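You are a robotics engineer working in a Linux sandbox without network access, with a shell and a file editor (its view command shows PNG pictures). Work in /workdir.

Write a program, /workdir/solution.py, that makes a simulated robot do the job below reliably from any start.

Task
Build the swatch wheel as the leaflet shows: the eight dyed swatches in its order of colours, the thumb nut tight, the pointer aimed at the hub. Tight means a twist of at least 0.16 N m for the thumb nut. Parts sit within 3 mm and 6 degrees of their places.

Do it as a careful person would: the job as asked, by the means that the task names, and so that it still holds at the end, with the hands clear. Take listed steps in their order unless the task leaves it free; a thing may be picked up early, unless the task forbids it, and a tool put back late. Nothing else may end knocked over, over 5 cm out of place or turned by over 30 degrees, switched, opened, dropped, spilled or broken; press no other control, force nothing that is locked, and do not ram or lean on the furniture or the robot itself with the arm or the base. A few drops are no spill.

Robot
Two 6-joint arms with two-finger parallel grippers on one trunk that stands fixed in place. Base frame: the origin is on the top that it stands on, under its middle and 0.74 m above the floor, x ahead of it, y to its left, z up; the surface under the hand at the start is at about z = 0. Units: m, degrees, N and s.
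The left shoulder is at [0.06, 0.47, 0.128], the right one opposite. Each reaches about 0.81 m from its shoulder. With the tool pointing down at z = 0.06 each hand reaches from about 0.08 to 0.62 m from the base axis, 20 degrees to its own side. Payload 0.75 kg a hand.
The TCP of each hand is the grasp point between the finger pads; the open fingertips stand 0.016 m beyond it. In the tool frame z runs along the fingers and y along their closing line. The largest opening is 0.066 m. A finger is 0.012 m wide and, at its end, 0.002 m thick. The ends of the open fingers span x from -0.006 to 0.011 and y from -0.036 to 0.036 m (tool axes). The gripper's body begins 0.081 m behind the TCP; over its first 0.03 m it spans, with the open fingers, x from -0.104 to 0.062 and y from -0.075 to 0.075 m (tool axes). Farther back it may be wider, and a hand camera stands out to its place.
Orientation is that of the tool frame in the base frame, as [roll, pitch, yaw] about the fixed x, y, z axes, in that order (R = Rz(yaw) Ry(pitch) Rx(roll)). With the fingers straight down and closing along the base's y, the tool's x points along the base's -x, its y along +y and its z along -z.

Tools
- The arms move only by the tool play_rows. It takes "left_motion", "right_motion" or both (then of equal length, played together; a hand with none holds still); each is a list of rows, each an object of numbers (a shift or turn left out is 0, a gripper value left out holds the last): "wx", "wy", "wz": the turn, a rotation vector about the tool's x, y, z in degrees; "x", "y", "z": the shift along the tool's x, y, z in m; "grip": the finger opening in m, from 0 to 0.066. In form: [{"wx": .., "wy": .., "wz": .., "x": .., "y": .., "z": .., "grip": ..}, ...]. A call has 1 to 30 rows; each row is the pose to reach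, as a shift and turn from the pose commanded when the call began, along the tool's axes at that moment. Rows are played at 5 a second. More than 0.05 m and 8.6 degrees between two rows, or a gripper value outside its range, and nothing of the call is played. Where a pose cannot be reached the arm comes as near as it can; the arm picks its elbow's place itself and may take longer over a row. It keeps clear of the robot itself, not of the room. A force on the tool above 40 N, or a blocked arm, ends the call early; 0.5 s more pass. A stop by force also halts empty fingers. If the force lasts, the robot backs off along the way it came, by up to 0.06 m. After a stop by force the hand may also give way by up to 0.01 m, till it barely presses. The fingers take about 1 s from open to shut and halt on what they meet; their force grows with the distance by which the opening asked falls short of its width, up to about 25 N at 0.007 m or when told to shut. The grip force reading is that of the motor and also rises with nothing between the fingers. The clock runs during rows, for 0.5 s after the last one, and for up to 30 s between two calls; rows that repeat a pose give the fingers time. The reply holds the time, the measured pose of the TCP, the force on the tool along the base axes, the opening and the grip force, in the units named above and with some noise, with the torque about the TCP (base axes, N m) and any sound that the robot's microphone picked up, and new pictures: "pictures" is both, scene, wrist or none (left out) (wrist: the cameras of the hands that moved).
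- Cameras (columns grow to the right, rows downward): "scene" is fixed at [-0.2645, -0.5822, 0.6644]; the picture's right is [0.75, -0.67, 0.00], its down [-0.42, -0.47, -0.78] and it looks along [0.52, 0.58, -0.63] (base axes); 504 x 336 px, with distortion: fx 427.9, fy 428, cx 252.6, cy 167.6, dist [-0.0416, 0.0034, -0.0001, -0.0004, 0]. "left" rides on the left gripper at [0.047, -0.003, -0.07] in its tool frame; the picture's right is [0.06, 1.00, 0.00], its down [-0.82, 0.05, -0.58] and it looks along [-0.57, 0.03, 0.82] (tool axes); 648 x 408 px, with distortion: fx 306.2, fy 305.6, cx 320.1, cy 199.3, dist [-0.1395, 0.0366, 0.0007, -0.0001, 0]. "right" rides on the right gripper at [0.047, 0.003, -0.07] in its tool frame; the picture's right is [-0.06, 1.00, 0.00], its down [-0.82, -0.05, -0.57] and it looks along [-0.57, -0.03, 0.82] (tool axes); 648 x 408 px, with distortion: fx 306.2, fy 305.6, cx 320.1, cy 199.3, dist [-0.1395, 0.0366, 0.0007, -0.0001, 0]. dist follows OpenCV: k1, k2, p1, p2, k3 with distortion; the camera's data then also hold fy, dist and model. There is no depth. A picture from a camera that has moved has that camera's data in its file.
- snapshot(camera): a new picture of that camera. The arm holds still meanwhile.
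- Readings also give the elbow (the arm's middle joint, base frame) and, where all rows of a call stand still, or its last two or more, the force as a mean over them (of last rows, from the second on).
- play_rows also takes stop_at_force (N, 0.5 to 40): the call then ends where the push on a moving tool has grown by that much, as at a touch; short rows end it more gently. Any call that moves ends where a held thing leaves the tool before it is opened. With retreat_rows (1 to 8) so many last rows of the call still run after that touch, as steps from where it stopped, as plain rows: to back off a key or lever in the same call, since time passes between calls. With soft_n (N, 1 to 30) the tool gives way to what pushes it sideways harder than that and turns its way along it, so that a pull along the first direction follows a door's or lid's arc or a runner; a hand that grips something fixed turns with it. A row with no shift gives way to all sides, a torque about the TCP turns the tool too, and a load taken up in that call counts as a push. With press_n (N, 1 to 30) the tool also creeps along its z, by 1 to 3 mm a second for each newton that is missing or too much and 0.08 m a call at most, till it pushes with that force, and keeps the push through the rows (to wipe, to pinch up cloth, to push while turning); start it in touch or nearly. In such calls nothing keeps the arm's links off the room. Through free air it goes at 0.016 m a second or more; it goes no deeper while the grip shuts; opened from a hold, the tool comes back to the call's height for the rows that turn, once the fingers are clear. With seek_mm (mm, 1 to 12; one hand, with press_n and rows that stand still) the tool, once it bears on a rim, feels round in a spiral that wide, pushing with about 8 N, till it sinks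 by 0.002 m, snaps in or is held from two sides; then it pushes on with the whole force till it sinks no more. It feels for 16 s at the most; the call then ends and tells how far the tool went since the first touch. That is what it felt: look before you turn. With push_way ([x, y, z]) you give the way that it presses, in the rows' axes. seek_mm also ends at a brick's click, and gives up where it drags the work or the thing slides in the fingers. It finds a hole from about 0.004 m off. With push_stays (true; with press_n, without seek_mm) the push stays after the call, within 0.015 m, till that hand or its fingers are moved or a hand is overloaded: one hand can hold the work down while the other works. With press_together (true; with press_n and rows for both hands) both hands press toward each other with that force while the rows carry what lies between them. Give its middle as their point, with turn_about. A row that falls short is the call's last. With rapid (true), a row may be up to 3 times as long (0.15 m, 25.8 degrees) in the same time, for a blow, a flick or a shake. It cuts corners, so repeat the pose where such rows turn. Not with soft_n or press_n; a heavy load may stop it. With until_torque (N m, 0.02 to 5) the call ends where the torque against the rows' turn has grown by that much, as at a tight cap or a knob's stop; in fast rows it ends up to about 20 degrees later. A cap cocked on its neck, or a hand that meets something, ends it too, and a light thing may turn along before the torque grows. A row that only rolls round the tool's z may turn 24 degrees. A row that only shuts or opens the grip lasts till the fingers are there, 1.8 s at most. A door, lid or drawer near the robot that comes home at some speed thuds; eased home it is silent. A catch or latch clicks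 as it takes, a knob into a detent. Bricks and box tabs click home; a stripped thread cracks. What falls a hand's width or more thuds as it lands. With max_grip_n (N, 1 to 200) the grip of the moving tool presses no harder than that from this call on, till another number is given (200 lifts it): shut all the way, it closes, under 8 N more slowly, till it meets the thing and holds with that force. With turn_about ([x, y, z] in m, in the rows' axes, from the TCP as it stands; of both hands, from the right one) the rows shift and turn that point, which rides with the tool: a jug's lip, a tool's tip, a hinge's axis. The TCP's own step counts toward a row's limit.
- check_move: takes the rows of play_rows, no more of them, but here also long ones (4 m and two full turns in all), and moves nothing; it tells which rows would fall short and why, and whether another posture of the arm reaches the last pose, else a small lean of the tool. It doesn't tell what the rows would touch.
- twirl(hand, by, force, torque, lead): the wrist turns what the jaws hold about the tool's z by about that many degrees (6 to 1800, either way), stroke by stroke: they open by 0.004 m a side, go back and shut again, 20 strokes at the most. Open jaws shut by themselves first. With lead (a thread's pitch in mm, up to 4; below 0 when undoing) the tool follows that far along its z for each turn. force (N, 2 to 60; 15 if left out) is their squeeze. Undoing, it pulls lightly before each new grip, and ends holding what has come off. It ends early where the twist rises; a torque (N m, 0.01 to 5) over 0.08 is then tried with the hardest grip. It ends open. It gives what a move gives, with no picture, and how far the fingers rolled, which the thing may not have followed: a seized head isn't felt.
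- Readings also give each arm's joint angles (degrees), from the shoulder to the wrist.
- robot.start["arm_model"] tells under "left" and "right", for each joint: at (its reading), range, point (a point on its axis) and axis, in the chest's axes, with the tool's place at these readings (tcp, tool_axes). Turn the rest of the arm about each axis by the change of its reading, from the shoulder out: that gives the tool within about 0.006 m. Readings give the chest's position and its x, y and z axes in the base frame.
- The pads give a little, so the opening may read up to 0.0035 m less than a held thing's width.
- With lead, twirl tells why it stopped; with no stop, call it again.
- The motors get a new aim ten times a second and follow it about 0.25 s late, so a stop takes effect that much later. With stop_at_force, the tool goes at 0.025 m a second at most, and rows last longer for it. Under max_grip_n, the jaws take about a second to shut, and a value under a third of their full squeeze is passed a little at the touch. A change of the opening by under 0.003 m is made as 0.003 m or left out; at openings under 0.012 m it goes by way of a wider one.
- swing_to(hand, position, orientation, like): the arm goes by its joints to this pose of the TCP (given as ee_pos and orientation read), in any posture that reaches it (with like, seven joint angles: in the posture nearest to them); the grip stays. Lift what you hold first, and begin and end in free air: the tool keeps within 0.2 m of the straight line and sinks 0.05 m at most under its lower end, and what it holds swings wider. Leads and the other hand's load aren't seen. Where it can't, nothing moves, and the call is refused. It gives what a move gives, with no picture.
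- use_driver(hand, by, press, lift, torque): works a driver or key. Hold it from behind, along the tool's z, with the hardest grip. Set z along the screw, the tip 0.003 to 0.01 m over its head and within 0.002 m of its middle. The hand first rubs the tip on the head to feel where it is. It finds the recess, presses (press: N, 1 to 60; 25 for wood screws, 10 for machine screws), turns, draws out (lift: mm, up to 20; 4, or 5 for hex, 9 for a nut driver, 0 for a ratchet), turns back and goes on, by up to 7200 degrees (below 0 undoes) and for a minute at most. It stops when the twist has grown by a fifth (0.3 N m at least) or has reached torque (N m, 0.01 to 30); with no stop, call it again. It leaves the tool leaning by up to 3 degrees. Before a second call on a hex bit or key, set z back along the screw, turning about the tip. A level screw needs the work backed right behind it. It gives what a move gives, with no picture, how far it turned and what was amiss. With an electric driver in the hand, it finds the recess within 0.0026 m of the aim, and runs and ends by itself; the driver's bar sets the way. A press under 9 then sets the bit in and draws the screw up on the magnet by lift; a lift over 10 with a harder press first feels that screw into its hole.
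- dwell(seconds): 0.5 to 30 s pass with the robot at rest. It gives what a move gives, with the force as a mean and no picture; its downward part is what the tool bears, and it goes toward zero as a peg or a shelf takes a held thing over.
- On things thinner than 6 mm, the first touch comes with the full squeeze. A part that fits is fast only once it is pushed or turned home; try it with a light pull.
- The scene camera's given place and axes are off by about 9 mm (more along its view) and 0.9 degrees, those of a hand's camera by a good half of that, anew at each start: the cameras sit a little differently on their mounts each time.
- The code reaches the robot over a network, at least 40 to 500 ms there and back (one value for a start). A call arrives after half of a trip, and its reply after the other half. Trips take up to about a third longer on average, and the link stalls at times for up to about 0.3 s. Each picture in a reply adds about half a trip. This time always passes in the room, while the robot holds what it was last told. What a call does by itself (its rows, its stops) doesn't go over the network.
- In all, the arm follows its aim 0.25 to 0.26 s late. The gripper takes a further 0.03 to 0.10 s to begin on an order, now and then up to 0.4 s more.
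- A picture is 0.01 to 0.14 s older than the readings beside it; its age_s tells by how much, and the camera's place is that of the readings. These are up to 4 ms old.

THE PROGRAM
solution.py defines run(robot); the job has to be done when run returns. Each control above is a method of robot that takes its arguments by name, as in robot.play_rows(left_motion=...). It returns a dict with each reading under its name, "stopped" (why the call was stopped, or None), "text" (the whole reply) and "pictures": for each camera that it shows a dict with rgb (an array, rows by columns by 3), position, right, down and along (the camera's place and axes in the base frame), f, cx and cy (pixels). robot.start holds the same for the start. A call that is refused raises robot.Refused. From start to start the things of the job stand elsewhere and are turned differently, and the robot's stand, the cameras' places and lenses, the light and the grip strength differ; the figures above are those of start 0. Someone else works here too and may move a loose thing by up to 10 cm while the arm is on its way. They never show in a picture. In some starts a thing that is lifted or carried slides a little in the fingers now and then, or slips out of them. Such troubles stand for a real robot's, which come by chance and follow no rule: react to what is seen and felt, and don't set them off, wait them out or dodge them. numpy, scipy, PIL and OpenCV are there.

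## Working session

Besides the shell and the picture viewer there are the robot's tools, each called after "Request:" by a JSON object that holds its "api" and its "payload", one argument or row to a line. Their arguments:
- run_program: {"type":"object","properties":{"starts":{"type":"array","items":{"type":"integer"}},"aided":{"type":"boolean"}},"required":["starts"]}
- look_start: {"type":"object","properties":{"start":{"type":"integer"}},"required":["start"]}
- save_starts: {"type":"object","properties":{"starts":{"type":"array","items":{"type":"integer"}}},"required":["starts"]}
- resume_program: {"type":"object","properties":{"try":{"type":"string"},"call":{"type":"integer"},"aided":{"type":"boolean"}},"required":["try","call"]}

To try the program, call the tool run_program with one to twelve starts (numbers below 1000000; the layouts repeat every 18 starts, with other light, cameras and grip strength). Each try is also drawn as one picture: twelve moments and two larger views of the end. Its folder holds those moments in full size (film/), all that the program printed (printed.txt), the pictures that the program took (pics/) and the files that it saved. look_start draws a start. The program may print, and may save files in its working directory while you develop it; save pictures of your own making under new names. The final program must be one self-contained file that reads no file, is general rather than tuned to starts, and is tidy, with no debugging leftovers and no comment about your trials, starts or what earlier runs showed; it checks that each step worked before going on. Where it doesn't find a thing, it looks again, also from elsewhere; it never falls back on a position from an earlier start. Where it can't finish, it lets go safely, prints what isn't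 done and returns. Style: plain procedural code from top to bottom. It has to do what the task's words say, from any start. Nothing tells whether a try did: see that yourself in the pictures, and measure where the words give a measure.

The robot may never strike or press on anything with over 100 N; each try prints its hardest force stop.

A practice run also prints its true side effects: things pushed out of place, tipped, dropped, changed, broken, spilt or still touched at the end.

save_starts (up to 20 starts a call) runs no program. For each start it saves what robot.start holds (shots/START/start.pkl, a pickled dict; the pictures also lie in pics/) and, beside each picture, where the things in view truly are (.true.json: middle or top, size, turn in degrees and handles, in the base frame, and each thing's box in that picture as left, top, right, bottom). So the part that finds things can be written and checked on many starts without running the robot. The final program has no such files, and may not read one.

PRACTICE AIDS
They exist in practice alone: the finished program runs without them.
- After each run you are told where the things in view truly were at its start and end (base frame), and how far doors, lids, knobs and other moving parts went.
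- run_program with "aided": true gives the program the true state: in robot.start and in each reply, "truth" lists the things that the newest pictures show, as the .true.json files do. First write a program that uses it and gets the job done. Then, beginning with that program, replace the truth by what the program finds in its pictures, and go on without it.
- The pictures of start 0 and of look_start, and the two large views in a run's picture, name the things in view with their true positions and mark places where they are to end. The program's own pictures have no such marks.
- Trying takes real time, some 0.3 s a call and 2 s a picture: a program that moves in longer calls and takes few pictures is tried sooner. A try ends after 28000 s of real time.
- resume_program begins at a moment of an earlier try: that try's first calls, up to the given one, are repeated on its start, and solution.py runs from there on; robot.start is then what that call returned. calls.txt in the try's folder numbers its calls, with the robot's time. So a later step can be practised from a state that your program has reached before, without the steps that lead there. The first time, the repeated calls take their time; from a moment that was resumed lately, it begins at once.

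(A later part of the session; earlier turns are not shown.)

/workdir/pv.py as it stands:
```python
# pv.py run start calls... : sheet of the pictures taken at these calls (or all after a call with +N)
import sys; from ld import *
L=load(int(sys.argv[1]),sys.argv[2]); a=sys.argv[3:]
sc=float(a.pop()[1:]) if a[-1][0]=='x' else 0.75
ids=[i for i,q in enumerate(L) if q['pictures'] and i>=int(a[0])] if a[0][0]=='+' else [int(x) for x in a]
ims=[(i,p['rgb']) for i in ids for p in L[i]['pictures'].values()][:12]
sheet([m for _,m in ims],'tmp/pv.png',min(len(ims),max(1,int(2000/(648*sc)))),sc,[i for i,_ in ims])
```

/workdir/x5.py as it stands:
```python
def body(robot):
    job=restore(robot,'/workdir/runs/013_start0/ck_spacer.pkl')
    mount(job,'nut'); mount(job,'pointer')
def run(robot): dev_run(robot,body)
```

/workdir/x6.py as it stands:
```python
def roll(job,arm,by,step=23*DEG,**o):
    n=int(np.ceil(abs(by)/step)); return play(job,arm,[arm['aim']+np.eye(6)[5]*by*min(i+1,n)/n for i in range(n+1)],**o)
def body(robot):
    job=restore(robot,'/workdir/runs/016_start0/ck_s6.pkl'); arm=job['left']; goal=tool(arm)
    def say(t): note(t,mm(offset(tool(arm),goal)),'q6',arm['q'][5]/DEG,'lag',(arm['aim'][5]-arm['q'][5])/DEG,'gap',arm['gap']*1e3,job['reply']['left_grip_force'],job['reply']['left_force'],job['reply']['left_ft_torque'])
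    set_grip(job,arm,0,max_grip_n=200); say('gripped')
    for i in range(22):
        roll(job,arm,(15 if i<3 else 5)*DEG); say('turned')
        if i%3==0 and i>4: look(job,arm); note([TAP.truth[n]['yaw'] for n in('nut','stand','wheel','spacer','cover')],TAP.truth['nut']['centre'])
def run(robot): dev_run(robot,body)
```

```bash
cd /workdir; wc -l src/*.py dev.py x5.py x6.py off.py pv.py; cat build.sh; ls runs | tail -20
```

```text
   74 src/a_geo.py
  128 src/b_shapes.py
  146 src/c_edge.py
  215 src/d_arm.py
  148 src/e_room.py
   91 src/f_cal.py
  196 src/g_find.py
   82 src/h_survey.py
  138 src/i_plan.py
  340 src/j_hand.py
   45 src/k_job.py
   41 dev.py
    4 x5.py
   10 x6.py
   54 off.py
    7 pv.py
 1719 total
#!/bin/bash
cd /workdir
if [ -z "$1" ]; then cat src/*.py | grep -v '#dev$' > solution.py; else cat src/*.py dev.py "$1" > solution.py; fi
python3 -m py_compile solution.py
008_start1
008_start10
008_start11
008_start14
008_start15
008_start16
008_start3
008_start4
008_start6
008_start7
009_start0
010_start0
011_start0
012_start0
013_start0
014_start0
015_start0
016_start0
017_start0
018_start0
```

```bash
cd /workdir; cat src/a_geo.py src/b_shapes.py src/d_arm.py
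```

```text
import cv2
import numpy as np
from scipy.optimize import least_squares
from scipy.spatial import ConvexHull
from scipy.spatial.transform import Rotation

# ---------------------------------------------------------------- poses (4 x 4, metres, radians)

DEG = np.pi / 180
UP = np.array([0.0, 0.0, 1.0])


def pose(place=(0, 0, 0), axes=None):
    T = np.eye(4)
    T[:3, 3] = place
    if axes is not None:
        T[:3, :3] = axes
    return T


def turn(vector):
    return cv2.Rodrigues(np.asarray(vector, float))[0]


def turn_of(axes):
    return Rotation.from_matrix(axes[:3, :3]).as_rotvec()


def flat(x, y, z, yaw=0.0):
    return pose((x, y, z), turn((0, 0, yaw)))


def inv(T):
    return pose(-T[:3, :3].T @ T[:3, 3], T[:3, :3].T)


def carry(T, points):
    return np.asarray(points) @ T[:3, :3].T + T[:3, 3]


def nudge(T, step):
    """Shifts a pose by step[:3] and turns it about its own origin by step[3:], in outer axes."""
    return pose(T[:3, 3] + step[:3], turn(step[3:]) @ T[:3, :3])


def offset(T, origin):
    """The step that nudges origin to T."""
    return np.r_[T[:3, 3] - origin[:3, 3], turn_of(T[:3, :3] @ origin[:3, :3].T)]


def yaw_of(T):
    return np.arctan2(T[1, 0], T[0, 0])


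def tilt_of(T):
    return np.arccos(np.clip(T[2, 2], -1, 1))


def wrap(angle, period=2 * np.pi):
    return (angle + period / 2) % period - period / 2


def norm(v):
    return np.linalg.norm(v, axis=-1)


def unit(v):
    return v / (norm(v)[..., None] + 1e-12)


def heading(angle):
    return np.stack([np.cos(angle), np.sin(angle), np.zeros_like(angle)], -1)


# ---------------------------------------------------------------- the kit

TABLE, BOARD = 0.0, 0.009
POCKET_RADIUS, SOCKET_RADIUS, AXLE_TOP = 0.063, 0.118, 0.097
# Pockets counter-clockwise from the pointer, as the leaflet shows from above, in the order of its steps 4 and 5.
POCKET = {'green': 5, 'yellow': 6, 'orange': 7, 'red': 0, 'pink': 1, 'purple': 2, 'blue': 3, 'teal': 4}
# Height of each part's underside over that of the stand, once it is in its place.
SEAT = {'collar': 0.016, 'wheel': 0.036, 'swatch': 0.043, 'cover': 0.061, 'spacer': 0.079, 'nut': 0.089,
        'pointer': 0.004}
PARTS = ['stand', 'collar', 'wheel', *POCKET, 'cover', 'spacer', 'nut', 'pointer']


def kind_of(name):
    return 'swatch' if name in POCKET else name


def circle(radius, corners=48, phase=0.0):
    return heading(phase + np.arange(corners) * 2 * np.pi / corners)[:, :2] * radius


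def box(x0, x1, half):
    return np.array([(x0, -half), (x1, -half), (x1, half), (x0, half)])


def wedge(inner, outer, margin):
    """An eighth of a disc with a flat inner end, its sides set in by the margin."""
    corner = inner * np.tan(np.pi / 8) - margin / np.cos(np.pi / 8)
    end = np.pi / 8 - np.arcsin(margin / outer)
    return np.r_[[(inner, -corner)], heading(np.linspace(-end, end, 9))[:, :2] * outer, [(inner, corner)]]


def edge(a, b, left, right, faces, smooth=False, step=0.003):
    """Rows of (point, tangent, normals and numbers of the faces left and right, seen only as a contour)."""
    a, b = np.asarray(a, float), np.asarray(b, float)
    count = max(1, round(float(norm(b - a)) / step))
    points = a + (b - a) * ((np.arange(count) + 0.5) / count)[:, None]
    return np.c_[points, np.tile(np.r_[unit(b - a), left, right, faces, smooth], (count, 1))]


def prism(outline, z0, z1, top, side, step=0.003):
    """The edges of an upright prism; a face numbered -1 is not sought."""
    ahead = np.roll(outline, -1, 0)
    out = np.cross(np.c_[unit(ahead - outline), np.zeros(len(outline))], UP)
    smooth = (out * np.roll(out, 1, 0)).sum(1) > 0.95
    sides = np.where(side < 0, side, side + 10 * np.cumsum(~smooth))
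    rows = []
    for i, (a, b) in enumerate(zip(outline, ahead)):
        rows.append(edge((*a, z1), (*b, z1), UP, out[i], (top, sides[i]), step=step))
        if side >= 0:
            rows.append(edge((*a, z0), (*a, z1), out[i - 1], out[i], (sides[i - 1], sides[i]), smooth[i], step))
            rows.append(edge((*b, z0), (*a, z0), -UP, out[i], (9, sides[i]), step=step))
    return np.vstack(rows)


def recess(outline, z, top, step=0.003):
    return prism(outline[::-1], z, z, top, -1, step)


def hull(points):
    return np.unique(ConvexHull(points).equations.round(7), axis=0)


def shape_of(edges, blocks):
    """A shape: its edges, and upright blocks (outline, bottom, top) that fill it."""
    corners = [np.array([(*p, z) for p in outline for z in (z0, z1)]) for outline, z0, z1 in blocks]
    every, edges = np.vstack(corners), np.vstack(edges)
    rough = edges[np.unique((edges[:, :3] / 0.004).round(), axis=0, return_index=True)[1], :3]
    return {'edges': edges, 'rough': np.r_[rough, every], 'solids': [hull(c) for c in corners], 'corners': every,
            'radius': norm(every[:, :2]).max(), 'height': every[:, 2].max()}


def ring(radius, height, bore):
    return shape_of([prism(circle(radius), 0, height, 0, 1), recess(circle(bore, 24), height, 0)],
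                    [(circle(radius, 24), 0, height)])


def kit():
    socket = box(0.1022, 0.1339, 0.0159)
    axle = prism(circle(0.005, 32), 0.026, 0.081, -1, 4)
    pockets = [wedge(0.0349, 0.0909, 0.001) @ turn((0, 0, k * np.pi / 4))[:2, :2] for k in range(8)]
    swatch = wedge(0.0359, 0.0897, 0.0023) - (POCKET_RADIUS, 0)
    post = box(-0.007, 0.007, 0.007)
    blade = np.array([(7, -7), (7, 7), (-12, 7), (-35, 0.4), (-35, -0.4), (-12, -7)]) * 0.001
    return {
        'stand': shape_of(
            [prism(circle(0.070, 96), 0, 0.0118, 7, 1), prism(circle(0.066, 96), 0, 0.0159, 0, -1),
             prism(socket, 0, 0.0256, 2, 3), recess(box(0.1095, 0.1265, 0.0085), 0.0256, 2), axle[axle[:, 14] > 0],
             edge((0.072, -0.0159, 0.0117), (0.102, -0.0159, 0.0117), UP, (0, -1, 0), (6, 3)),
             edge((0.102, 0.0159, 0.0117), (0.072, 0.0159, 0.0117), UP, (0, 1, 0), (6, 3))],
            [(circle(0.070), 0, 0.0118), (circle(0.066, 24), 0, 0.0159), (socket, 0, 0.0256),
             (box(0, 0.1339, 0.0159), 0, 0.0117), (circle(0.005, 8), 0, AXLE_TOP)]),
        'collar': ring(0.020, 0.0197, 0.0053),
        'wheel': shape_of(
            [prism(circle(0.0978, 96), 0, 0.0131, 0, 1), prism(circle(0.0158), 0.0068, 0.025, 2, 3),
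             recess(circle(0.0055, 24), 0.025, 2), recess(circle(0.0337, 8, np.pi / 8), 0.0118, 0, 0.005),
             *[recess(pocket, 0.0118, 0, 0.005) for pocket in pockets]],
            [(circle(0.098), 0, 0.0118), (circle(0.0158, 16), 0, 0.025)]),
        'swatch': shape_of([prism(swatch, 0.0016, 0.0172, 0, 1)], [(swatch, 0, 0.0172)]),
        'cover': shape_of(
            [prism(circle(0.0429, 72), 0, 0.0047, 0, 1), prism(circle(0.0177), 0.0047, 0.0173, 2, 3),
             recess(circle(0.0054, 24), 0.0173, 2)],
            [(circle(0.0429, 24), 0, 0.0047), (circle(0.0177, 24), 0, 0.0173)]),
        'spacer': ring(0.01105, 0.0096, 0.00645),
        'nut': shape_of([prism(circle(0.0157), 0.0045, 0.0165, 0, 1), recess(circle(0.00525, 24), 0.0163, 0)],
                        [(circle(0.0157, 24), 0.0045, 0.0165), (circle(0.008, 12), 0, 0.0045)]),
        'pointer': shape_of(
            [prism(post, 0, 0.065, -1, 1, 0.002), prism(blade, 0.065, 0.0665, 0, -1, 0.002),
             *[edge((*b, 0.065), (*a, 0.065), -UP, UP * 0, (2, -1), step=0.002) for a, b in zip(blade[1:], np.roll(blade, -1, 0)[1:])]],
            [(post, 0, 0.065), (blade, 0.065, 0.0665)]),
    }


def finger(side):
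    """The finger on one side of the tool, with its inner face at y = 0."""
    tip = np.array([(-1.05, 0, 15.65), (8.93, 0, 15.65), (8.93, 1.62, 15.65), (-1.05, 1.62, 15.65)])
    root = np.array([(-12.05, 3.02, -15), (15.04, 3.02, -15), (15.04, 15.11, -15), (-12.05, 15.11, -15)])
    bulge = np.array([(x, y, z) for x in (-15, 30) for y in (4, 40) for z in (-42, -70)])
    tip, root, bulge = (part[::side] * (0.001, 0.001 * side, 0.001) for part in (tip, root, bulge))
    out = [unit(np.cross(tip[(i + 1) % 4] - tip[i], tip[i] - root[i])) for i in range(4)]
    edges = [edge(tip[i], tip[(i + 1) % 4], UP, out[i], (0, 0), True, 0.001) for i in range(4)]
    edges += [edge(root[i], tip[i], out[i - 1], out[i], (0, 0), True, 0.002) for i in range(4)]
    return {'edges': np.vstack(edges), 'solids': [hull(np.r_[tip, tip + 2.7 * (root - tip)]), hull(bulge)]}


SHAPE = kit()
FINGER = {side: finger(side) for side in (1, -1)}


# ---------------------------------------------------------------- the arms

HANDS = ('left', 'right')
OPEN = 0.066
UPPER_ARM, FOREARM, HAND = np.array([0.06, 0.0, 0.3]), 0.3, 0.2
JOINT_LOW = np.array([-100, -95, 24, -100, 15, -170]) * DEG
JOINT_HIGH = np.array([100, 66, 165, 100, 122, 170]) * DEG
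# How far a joint stays behind its aim through friction, and how far it sags under the arm's weight.
FRICTION = np.array([0.2, 0.48, 0.48, 0.15, 0.16, 0.25]) * DEG
SAG_SHOULDER, SAG_ELBOW = 2.15 * DEG, 0.56 * DEG


def read_pose(reply, hand):
    axes = Rotation.from_euler('xyz', reply[hand + '_orientation'], degrees=True).as_matrix()
    return pose(reply[hand + '_ee_pos'], axes)


def linkage(arm, q):
    """The tool's pose at these joint angles, and a point and the axis of each joint."""
    waist = turn((0, 0, q[0]))
    elbow = arm['shoulder'] + waist @ turn((0, q[1], 0)) @ UPPER_ARM
    fore = waist @ turn((0, q[1] + q[2], 0))
    wrist = elbow + FOREARM * fore[:, 2]
    rolled = fore @ turn((0, 0, q[3]))
    axes = rolled @ turn((0, q[4], 0)) @ turn((0, 0, q[5]))
    return (pose(wrist + HAND * axes[:, 2], axes),
            np.array([arm['shoulder'], arm['shoulder'], elbow, wrist, wrist, wrist]),
            np.array([UP, waist[:, 1], waist[:, 1], fore[:, 2], rolled[:, 1], axes[:, 2]]))


def jacobian(arm, q, point):
    _, points, axes = linkage(arm, q)
    return np.c_[np.cross(axes, point - points), axes].T


def joints_of(arm, T):
    """Joint angles, elbow up, for a pose as the motors read it; beyond the arm's reach the elbow is straight."""
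    wrist = T[:3, 3] - HAND * T[:3, 2] - arm['shoulder']
    upper, span = norm(UPPER_ARM), norm(wrist)
    waist = np.arctan2(wrist[1], wrist[0])
    rise = np.arctan2(norm(wrist[:2]), wrist[2]) - np.arccos(
        np.clip((upper ** 2 + span ** 2 - FOREARM ** 2) / (2 * upper * span), -1, 1))
    fore = rise + np.arccos(np.clip((span ** 2 - upper ** 2 - FOREARM ** 2) / (2 * upper * FOREARM), -1, 1))
    M = (turn((0, 0, waist)) @ turn((0, fore, 0))).T @ T[:3, :3]
    shoulder = rise - np.arctan2(UPPER_ARM[0], UPPER_ARM[2])
    return np.array([waist, shoulder, fore - shoulder, np.arctan2(M[1, 2], M[0, 2]),
                     np.arccos(np.clip(M[2, 2], -1, 1)), np.arctan2(M[2, 1], -M[2, 0])])


def footing(arm):
    """Carries poses of the arm as drawn to where its foot truly stands."""
    return nudge(pose(arm['shoulder']), arm['error'][6:12]) @ pose(-arm['shoulder'])


def true_pose(arm, q):
    return footing(arm) @ linkage(arm, q + arm['error'][:6])[0]


def joints_for(arm, T):
    """What the joints read when the tool is truly at T."""
    return joints_of(arm, inv(footing(arm)) @ T) - arm['error'][:6]


def slack(q):
    """How far the joints are from their nearest end; below 0 where they cannot be."""
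    return min((q - JOINT_LOW).min(), (JOINT_HIGH - q).min())


def tool(arm):
    return true_pose(arm, arm['q'])


def sag(arm, q):
    reach = norm((linkage(arm, q)[1][3] - arm['shoulder'])[:2])
    return np.array([0, SAG_SHOULDER * reach, SAG_ELBOW, 0, 0, 0])


def take_in(job, reply):
    job['reply'] = reply
    for hand in HANDS:
        arm = job[hand]
        arm['q'], arm['gap'] = joints_of(arm, read_pose(reply, hand)), reply[hand + '_finger_gap']
        if arm['holds']:
            job['at'][arm['holds'][0]] = tool(arm) @ arm['holds'][1]
    return reply


def play(job, arm, aims, grip=None, **options):
    """Plays joint aims as rows; tells whether all were played."""
    for first in range(0, len(aims), 30):
        rows, back = [], inv(linkage(arm, arm['aim'])[0])
        for aim in aims[first:first + 30]:
            step = back @ linkage(arm, aim)[0]
            rows.append(dict(zip(('x', 'y', 'z', 'wx', 'wy', 'wz'), map(float, np.r_[step[:3, 3], turn_of(step) / DEG]))))
            if grip is not None:
                rows[-1]['grip'] = float(np.clip(grip, 0, OPEN))
        reply = take_in(job, job['robot'].play_rows(**{arm['hand'] + '_motion': rows}, **options))
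        if reply['stopped'] or 'out of reach' in reply['text']:
            arm['aim'], arm['aim known'] = arm['q'] - sag(arm, arm['q']), False
            return False
        arm['aim'] = aim
    return True


def follow(job, arm, path, speed=0.04, grip=None, **options):
    """Leads the joints through a path of angles, at most speed metres a row, aiming ahead of sag and friction."""
    aims, aim, q = [], arm['aim'], arm['q']
    for goal in path:
        way = np.sign(goal - q) * (np.abs(goal - q) > 0.02 * DEG)
        end = goal - sag(arm, goal) + way * FRICTION
        start = q - sag(arm, q) + way * FRICTION
        for count in range(1, 200):
            rows = [start + (end - start) * (i + 1) / count for i in range(count)]
            poses = [linkage(arm, row)[0] for row in [aim] + rows]
            steps = np.array([offset(a, b) for a, b in zip(poses[1:], poses)])
            if (norm(steps[:, :3]).max() < 0.048 and norm(steps[:, 3:]).max() < 8.4 * DEG
                    and norm(true_pose(arm, goal)[:3, 3] - true_pose(arm, q)[:3, 3]) <= speed * count):
                break
        aims, aim, q = aims + rows, end, goal
    return play(job, arm, aims + [aim], grip, **options)


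def slide(job, arm, goal, speed=0.02, grip=None, **options):
    """Takes the tool along a straight line."""
    start = tool(arm)
    step = offset(goal, start)
    count = int(np.ceil(max(norm(step[:3]) / speed, norm(step[3:]) / (7 * DEG)) + 1e-6))
    path = [joints_for(arm, nudge(start, step * (i + 1) / count)) for i in range(count)]
    return follow(job, arm, path, 0.045, grip, **options)


def trim(job, arm, goal, point=(0, 0, 0), across=0.0005, height=0.001, tilt=1.0 * DEG):
    """Brings a point of the tool to where it is with the tool at goal.

    The joints stick and jump, so as few as will do are moved, and one that stays stuck is led further ahead.
    """
    want, ahead = goal @ pose(point), np.zeros(6)
    scale = np.array([across, across, height, tilt, tilt, 0.7 * DEG])
    for attempt in range(9):
        now = tool(arm) @ pose(point)
        error = offset(want, now) / scale
        if np.abs(error).max() < 1 + 0.1 * attempt:
            break
        J = jacobian(arm, arm['q'], now[:3, 3]) / scale[:, None]
        for free in ([3, 4, 5], [1, 3, 4, 5], [0, 1, 3, 4, 5], [0, 1, 2, 3, 4, 5]):
            step = np.zeros(6)
            step[free] = np.linalg.lstsq(J[:, free], error, rcond=None)[0]
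            if np.abs(J @ step - error).max() < 0.8:
                break
        step[np.abs(J * step).max(0) < 0.5] = 0
        before, way = arm['q'], np.sign(step)
        follow(job, arm, [before + step + way * ahead])
        ahead = ((arm['q'] - before) * way < 0.35 * np.abs(step)) * (ahead + 0.3 * FRICTION + 0.05 * DEG)
    note('    trim', attempt, mm(offset(tool(arm) @ pose(point), want)))  #dev


def set_grip(job, arm, opening):
    play(job, arm, [arm['aim']] * 2, opening)


def roll_to(job, arm, angle, step, **options):
    """Turns the last joint alone, by at most step a row; gives the torque against it (N m) at the end."""
    by = angle - arm['q'][5]
    count = 1 + int(abs(by) / step)
    play(job, arm, [arm['aim'] + np.eye(6)[5] * by * min(row / count, 1) for row in range(1, count + 2)], **options)
    return -np.sign(by) * np.dot(job['reply'][arm['hand'] + '_ft_torque'], tool(arm)[:3, 2])


def swing(job, arm, q):
    """Takes the arm to joint angles by the robot's own way, after which its aim is known exactly."""
    aim = q - sag(arm, q)
    T = linkage(arm, aim)[0]
    mirror = np.array([-1, 1, 1, -1, 1, -1]) if arm['hand'] == 'left' else 1
    take_in(job, job['robot'].swing_to(
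        hand=arm['hand'], position=T[:3, 3].tolist(), like=np.insert(aim * mirror / DEG, 2, 0).tolist(),
        orientation=Rotation.from_matrix(T[:3, :3]).as_euler('xyz', degrees=True).tolist()))
    arm['aim'], arm['aim known'] = aim, True


def camera_pose(picture):
    axes = np.c_[picture['right'], picture['down'], picture['along']]
    return pose(picture['position'], Rotation.from_matrix(axes).as_matrix())


def aim_view(arm, view):
    """Sets a view's camera and the fingers that block it from what is known of the arm."""
    view['tool'] = true_pose(arm, view['q'])
    view['camera'] = view['tool'] @ nudge(arm['mount'], arm['error'][12:])
    view['blinds'] = [(FINGER[side], view['tool'] @ pose((0, side * view['gap'] / 2, 0)), 0.0012) for side in FINGER]
    return view


def look(job, arm):
    return view_of(arm, job['robot'].snapshot(camera=arm['hand'])['pictures'][arm['hand']])


def view_of(arm, picture):
    arm['q'] = joints_of(arm, camera_pose(picture) @ inv(arm['mount']))
    view = dict(picture, hand=arm['hand'], q=arm['q'], gap=arm['gap'], seen={})
    view['dist'] = np.asarray(view['dist'], float)
    view['soft'] = cv2.GaussianBlur(view['rgb'].astype(np.float32), (0, 0), 0.7)
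    return aim_view(arm, view)


def begin(robot):
    start = robot.start
    job = {'robot': robot, 'at': {}, 'placed': [], 'last seen': {}, 'level': set(), 'board': flat(0.31, 0.04, 0)}
    for hand in HANDS:
        job[hand] = {'hand': hand, 'error': np.zeros(18), 'holds': None, 'aim known': False,
                     'shoulder': np.add(start['chest position'], start['arm_model'][hand]['point'][1]),
                     'mount': inv(read_pose(start, hand)) @ camera_pose(start['pictures'][hand])}
    take_in(job, start)
    return job
```

```bash
cd /workdir; cat src/j_hand.py src/k_job.py
```

```text
# ---------------------------------------------------------------- keeping track of the parts

# A part between the pads can only slide along them and swivel about their closing line.
IN_HAND = np.array([0.002, 0.0004, 0.002, 0.5 * DEG, 2 * DEG, 0.7 * DEG])
SLIPS = [(x, z, swivel) for swivel in (0, 12, -12, 25, -25) for x, z in ((0, 0), (0, 0.004), (0.003, 0), (-0.003, 0), (0, 0.008))]
ON_AXLE = np.array([0.003, 0.003, 0.0004, 0.4 * DEG, 0.4 * DEG, 8 * DEG])


def good(found, count=20):
    return found['share'] > 0.5 and found['count'] > count


def seat(job, name):
    """Where a part belongs."""
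    if name in POCKET:
        pocket = flat(0, 0, 0, POCKET[name] * np.pi / 4) @ flat(POCKET_RADIUS, 0, SEAT['swatch'] - SEAT['wheel'])
        return job['at']['wheel'] @ pocket
    T = job['at']['stand'] @ flat(SOCKET_RADIUS * (name == 'pointer'), 0, SEAT[name])
    return flat(*T[:3, 3], job['wheel yaw'] if name == 'wheel' else yaw_of(T))


def base_of(job):
    return 'wheel' if 'wheel' in job['placed'] else 'stand'


def riders(job):
    """The stand, or the wheel once that is on it, and the parts that turn with it."""
    base = base_of(job)
    return [base] + [name for name in job['placed'] if PARTS.index(base) < PARTS.index(name) and name != 'pointer']


def move_base(job, T):
    """Notes a new pose of the stand, or of the wheel on it, and takes along what is built so far."""
    step = T @ inv(job['at'][base_of(job)])
    job['at'].update({name: step @ job['at'][name] for name in riders(job)})
    if base_of(job) == 'wheel':
        job['at']['stand'], job['wheel yaw'] = flat(*T[:2, 3], BOARD, yaw_of(job['at']['stand'])), yaw_of(T)
        job['at']['collar'] = seat(job, 'collar')


def built(job):
    """The base and its riders as one shape."""
    edges, solids = [], []
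    for number, name in enumerate(riders(job)):
        shape, T = SHAPE[kind_of(name)], inv(job['at'][base_of(job)]) @ job['at'][name]
        rows = shape['edges'].copy()
        rows[:, :12] = (rows[:, :12].reshape(-1, 3) @ T[:3, :3].T).reshape(-1, 12)
        rows[:, :3] += T[:3, 3]
        rows[:, 12:14] += 1000 * number * (rows[:, 12:14] >= 0)
        edges.append(rows)
        solids += [planes @ inv(T) for planes in shape['solids']]
    return {'edges': np.vstack(edges), 'solids': solids}


def see_base(job, view):
    """Measures where the stand, or the wheel on it, is; tells whether it is about where it was thought to be."""
    T = job['at'][base_of(job)]
    guess = flat(*T[:2, 3], BOARD + SEAT.get(base_of(job), 0), yaw_of(T))
    found = fit([view], built(job), guess, ON_AXLE, others_than(job, *riders(job)), (14, 10, 7, 5, 3, 2))
    note('  base', found['share'], found['count'], mm(offset(found['pose'], T)))  #dev
    if good(found, 50):
        move_base(job, found['pose'])
    return good(found, 50)


def see_socket(job, view):
    """Measures how the stand is turned under the wheel; tells whether its socket is seen."""
    found = refit(job, [view], 'stand', job['at']['stand'], ON_AXLE, (14, 10, 7, 5, 3, 2))
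    note('  socket', found['share'], found['count'], mm(offset(found['pose'], job['at']['stand'])))  #dev
    if good(found):
        job['at']['stand'] = found['pose']
    return good(found)


def forget(job, name):
    job['last seen'][name] = job['at'].pop(name)[:3, 3]


def see_loose(job, view, name):
    """Measures where a loose part is, or seeks it in the view; tells whether it is about where it was thought to be."""
    before = job['at'][name]
    found = locate(job, [view], name, before)
    note('  loose', name, found['share'], found['count'], mm(offset(found['pose'], before)))  #dev
    if not good(found):
        forget(job, name)
        find(job, [view], name)
        return False
    job['at'][name] = found['pose']
    return norm(offset(found['pose'], before)[:3]) < 0.005 and tilt_of(inv(before) @ found['pose']) < 5 * DEG


def see_held(job, arm, view):
    """Measures how the part lies in the fingers; tells whether it is still there."""
    name, held = arm['holds']
    back = inv(view['tool'])
    near = dict(view, camera=back @ view['camera'], blinds=[(shape, back @ T, grow) for shape, T, grow in view['blinds']])
    best, score = None, 0
    for x, z, swivel in SLIPS * (arm['gap'] > GRIP[kind_of(name)][0] / 2):
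        guess = pose(PAD + (x, 0, z), turn((0, swivel * DEG, 0))) @ pose(-PAD) @ held
        found = fit([near], SHAPE[kind_of(name)], guess, IN_HAND, (), (8, 6, 4, 3, 2))
        slip = offset(found['pose'], held)
        rating = merit(found) - 10 * norm(slip[:3]) - 0.5 * norm(slip[3:])
        if good(found) and rating > score:
            best, score = found, rating
        if score > 0.7:
            break
    if best is None:
        note('  NOT HELD', name, arm['gap'])  #dev
        return False
    note('  held', name, score, best['share'], best['count'], mm(offset(best['pose'], held)), 'gap', arm['gap'] * 1e3)  #dev
    arm['holds'], job['at'][name] = (name, best['pose']), view['tool'] @ best['pose']
    return True


def search(job, name):
    """Looks for a part round where it was last seen, then all over the field."""
    last = job['last seen'].get(name, job['board'][:3, 3])[:2]
    field = sorted((spot for hand in HANDS for spot, _, _ in FIELD_LOOKS[hand]), key=lambda spot: norm(spot - last))
    views = []
    for spot, roll in [(last, 0), (last, 110), (last, -110)] + [(spot, roll) for roll in (60, -90) for spot in field]:
        view = look_at(job, job['left' if spot[1] > 0 else 'right'], (*spot, 0.02), roll * DEG, 0.27)
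        if view is not None:
            views = [view] + views[:2]
            if find(job, views, name) or find(job, views, name, BOARD + np.array([0.012, 0.046, 0.062])):
                note('found', name, mm(job['at'][name][:3, 3]), tilt_of(job['at'][name]) / DEG)  #dev
                return
    raise Trouble(f'the {name} is nowhere to be seen')


# ---------------------------------------------------------------- picking and putting

TIGHT, PITCH, STROKE = 0.16, 0.00125, 156 * DEG


def lower(job, arm, goal, speed=0.004):
    """Takes the tool down to a goal; tells whether it got there or was held up."""
    played = slide(job, arm, goal, speed)
    note('    lower', mm(offset(tool(arm), goal)), np.array(job['reply'][arm['hand'] + '_force']))  #dev
    return played and tool(arm)[2, 3] < goal[2, 3] + 0.003


def rise(job, arm, height):
    slide(job, arm, pose(height * UP) @ tool(arm), 0.012)


def close_in(job, arm, goal):
    """Brings the open fingers down round a part; tells whether they got there."""
    above = pose(0.016 * UP) @ goal
    if lower(job, arm, above, 0.01):
        trim(job, arm, above, PAD, 0.0012, 0.003, 1.5 * DEG)
        if lower(job, arm, pose(0.0005 * UP) @ goal):
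            trim(job, arm, goal, PAD, 0.0009, 0.0008, 1.5 * DEG)
            return True
    rise(job, arm, HOVER)
    return False


def grips_well(arm, name):
    return abs(arm['gap'] + 0.001 - GRIP[kind_of(name)][0]) < 0.003


def drop_hold(job, arm):
    """Notes that a part has left the fingers."""
    name, arm['holds'] = arm['holds'][0], None
    forget(job, name)


def pick(job, arm, name, G):
    """Takes a part up; tells whether it is in the hand."""
    note('pick', name, arm['hand'], joints_for(arm, job['at'][name] @ G) / DEG)  #dev
    make_way(job, arm)
    if not travel(job, arm, joints_for(arm, pose(HOVER * UP) @ job['at'][name] @ G), opening_for(name)):
        return False
    if not see_loose(job, look(job, arm), name) or not close_in(job, arm, job['at'][name] @ G):
        return False
    set_grip(job, arm, 0)
    if not grips_well(arm, name):
        note('  wrong gap', arm['gap'])  #dev
        set_grip(job, arm, opening_for(name))
        rise(job, arm, HOVER)
        return False
    arm['holds'] = (name, nudge(inv(G), offset(inv(tool(arm)) @ job['at'][name], inv(G)) * (1, 0, 1, 0, 1, 0)))
    rise(job, arm, HOVER)
    if see_held(job, arm, look(job, arm)):
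        return True
    drop_hold(job, arm)
    return False


def let_go(job, arm, height):
    name = arm['holds'][0]
    set_grip(job, arm, opening_for(name, 0.006 if name in POCKET else 0.012))
    arm['holds'] = None
    rise(job, arm, height)


def bring_over(job, arm, goal, height):
    """Carries the held part to a height over a goal and looks; gives the view and the goal's spin, or None."""
    name, held = arm['holds']
    cost, P = best_goal(job, arm, name, inv(held), [(goal, height, 0)], obstacles(job, name))
    note('put', name, cost, joints_for(arm, P @ inv(held)) / DEG)  #dev
    if cost == np.inf:
        return None
    arrived = travel(job, arm, joints_for(arm, pose(height * UP) @ P @ inv(held)))
    view = look(job, arm)
    if not see_held(job, arm, view):
        drop_hold(job, arm)
    return (view, inv(goal) @ P) if arrived and arm['holds'] else None


def set_down(job, arm, goal):
    """Sets the held part down at a free spot."""
    name = arm['holds'][0]
    over = bring_over(job, arm, goal, HOVER)
    if over:
        held = arm['holds'][1]
        goal = goal @ over[1] @ inv(held)
        lower(job, arm, pose(0.005 * UP) @ goal, 0.008)
        trim(job, arm, pose(0.005 * UP) @ goal, held[:3, 3], 0.003, 0.0015)
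        lower(job, arm, goal, 0.003)
        let_go(job, arm, HOVER)
        see_loose(job, look(job, arm), name)


def seated(job, view, name):
    """Whether a part is seen in its place; if it is seen elsewhere, that is noted."""
    goal = seat(job, name)
    free = refit(job, [view], name, job['at'][name], NEAR)
    if not good(free):
        forget(job, name)
        return False
    resting = refit(job, [view], name, flat(*free['pose'][:2, 3], goal[2, 3], yaw_of(free['pose'])), ON_AXLE / 2, (6, 4, 3, 2))
    T = job['at'][name] = (resting if resting['share'] > free['share'] - 0.15 else free)['pose']
    error = offset(T, goal)
    note('  seated?', name, free['share'], resting['share'], free['count'], mm(offset(free['pose'], goal)), mm(error))  #dev
    turned = name not in ROUND and name != 'wheel' and abs(error[5]) > 4 * DEG
    return not turned and norm(error[:2]) < 0.0025 and abs(error[2]) < 0.002 and tilt_of(T) < 4 * DEG


def line_up(job, arm):
    """Brings the held part to just over where it begins to fit; gives the tool's pose at its seat, or None."""
    name = arm['holds'][0]
    over = bring_over(job, arm, seat(job, name), hover_over(name))
    if not over:
        return None
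    see_base(job, over[0])
    if name == 'pointer':
        see_socket(job, over[0])
    held = arm['holds'][1]
    goal = seat(job, name) @ over[1] @ inv(held)
    if name in POCKET:
        trim(job, arm, pose(0.024 * UP) @ goal, held[:3, 3], 0.0012, 0.004)
    lower(job, arm, pose((entry_of(name) + 0.005) * UP) @ goal)
    trim(job, arm, pose((entry_of(name) + 0.004) * UP) @ goal, held[:3, 3], height=0.0015)
    return goal


def insert(job, arm):
    """Puts the held part in its place; tells whether it sits there."""
    name = arm['holds'][0]
    entry = entry_of(name)
    for attempt in range(3):
        goal = line_up(job, arm)
        if goal is None:
            return False
        if name == 'nut':
            lower(job, arm, pose((entry - 0.002) * UP) @ goal, 0.002)
            return screw_down(job, arm)
        stages = [height for height in (entry - 0.007, entry - 0.022) if height > 0.005] + [0.0012]
        if all(lower(job, arm, pose(height * UP) @ goal) for height in stages):
            let_go(job, arm, max(entry + 0.005, HOVER))
            view = look(job, arm)
            see_base(job, view)
            return seated(job, view, name)
        slide(job, arm, pose(hover_over(name) * UP) @ goal, 0.008)
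    return False


def stroke(job, arm, idle):
    """Turns the gripped nut as far as the wrist goes; tells whether it has become tight.

    Fingers that slip round the nut would push the stand away, so it goes by small steps once the twist rises.
    """
    twists, gap = [0], arm['gap']
    while arm['q'][5] < STROKE and arm['gap'] > gap - 0.0015 and sum(twist > 0.1 for twist in twists) < 9:
        if twists[-1] < 0.1:
            roll_to(job, arm, STROKE, 8 * DEG, until_torque=0.08)
        twists.append(roll_to(job, arm, arm['q'][5] + 4 * DEG, 4 * DEG) - idle)
        note('    twist', arm['q'][5] / DEG, twists[-1], idle, arm['gap'] * 1e3)  #dev
        if sum(twist > TIGHT + 0.08 for twist in twists) > 1 or sum(twist > TIGHT + 0.02 for twist in twists) > 5:
            return True
    return False


def screw_down(job, arm):
    """Screws the nut down from a grip on it; tells whether it is tight in its place."""
    arm['holds'], idle = None, [roll_to(job, arm, -STROKE, 22 * DEG)]
    for count in range(14):
        before = arm['q'][5]
        tight = stroke(job, arm, np.median(idle))
        set_grip(job, arm, opening_for('nut', 0.01))
        if tight:
            break
        height = max(job['at']['nut'][2, 3] - PITCH * (arm['q'][5] - before) / (2 * np.pi), seat(job, 'nut')[2, 3])
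        idle.append(roll_to(job, arm, -STROKE, 22 * DEG))
        see_base(job, look(job, arm))
        job['at']['nut'] = flat(*seat(job, 'nut')[:2, 3], height)
        trim(job, arm, job['at']['nut'] @ grip_pose('nut', yaw_of(tool(arm)), 0), PAD, 0.0007, 0.0012)
        set_grip(job, arm, 0)
        if not grips_well(arm, 'nut'):
            set_grip(job, arm, opening_for('nut', 0.01))
            break
    rise(job, arm, HOVER)
    view = look(job, arm)
    see_base(job, view)
    return seated(job, view, 'nut') and tight


def turn_wheel(job, yaw):
    """Turns the wheel by its hub."""
    arm = job['left']
    make_way(job, arm)
    for attempt in range(4):
        by = wrap(yaw - job['wheel yaw'])
        if abs(by) < 2.5 * DEG:
            return
        note('turn wheel', by / DEG)  #dev
        G = grip_pose('wheel', bearing(arm, job['at']['wheel'][:3, 3]) + np.pi - by / 2, 0)
        travel(job, arm, joints_for(arm, flat(*job['at']['wheel'][:3, 3] + 0.06 * UP) @ G), opening_for('wheel', 0.012))
        if see_base(job, look(job, arm)) and close_in(job, arm, flat(*job['at']['wheel'][:3, 3]) @ G):
            set_grip(job, arm, GRIP['wheel'][0] - 0.003)
            before = tool(arm)
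            follow(job, arm, [arm['q'] - np.eye(6)[5] * wrap(yaw - job['wheel yaw'])])
            move_base(job, job['at']['wheel'] @ flat(0, 0, 0, yaw_of(tool(arm)) - yaw_of(before)))
            set_grip(job, arm, opening_for('wheel', 0.012))
            rise(job, arm, 0.06)
            see_base(job, look(job, arm))
    raise Trouble('the wheel does not turn')


# ---------------------------------------------------------------- the job

def handy_yaw(job, name):
    """The wheel's yaw at which the pockets of this swatch and the next two face the right arm."""
    return bearing(job['right'], job['at']['stand'][:3, 3]) + np.pi - (POCKET[name] + 1) * np.pi / 4


def offer_pocket(job, name):
    """Turns the wheel if a swatch is hard to put in as it stands."""
    trial = dict(job, at=dict(job['at']))
    move_base(trial, flat(*job['at']['wheel'][:3, 3], handy_yaw(job, name)))
    now, then = (last_move(each, name, job['at'][name], seat(each, name)) for each in (job, trial))
    if not now or then and now[0] > then[0] + 1:
        turn_wheel(job, handy_yaw(job, name))


def mount(job, name):
    """Brings a part into its place, by way of a free spot where one grip won't do."""
    for attempt in range(9):
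        if name not in job['at']:
            search(job, name)
        if name in POCKET:
            offer_pocket(job, name)
        direct = last_move(job, name, job['at'][name], seat(job, name))
        move = direct or staging_move(job, name, seat(job, name))
        if not move:
            raise Trouble(f'no hand can take the {name}')
        _, arm, G, goal = move
        if not pick(job, arm, name, G):
            continue
        if not direct:
            set_down(job, arm, goal)
        elif insert(job, arm):
            job['placed'].append(name)
            if name == 'wheel':
                T = job['at'][name]
                move_base(job, flat(*T[:3, 3], job['wheel yaw'] + wrap(yaw_of(T) - job['wheel yaw'], np.pi / 4)))
            say_truth(name)  #dev
            checkpoint(job, name)  #dev
            return
        if arm['holds']:
            raise Trouble('stuck with it')
    raise Trouble(f'the {name} would not go into its place')
```

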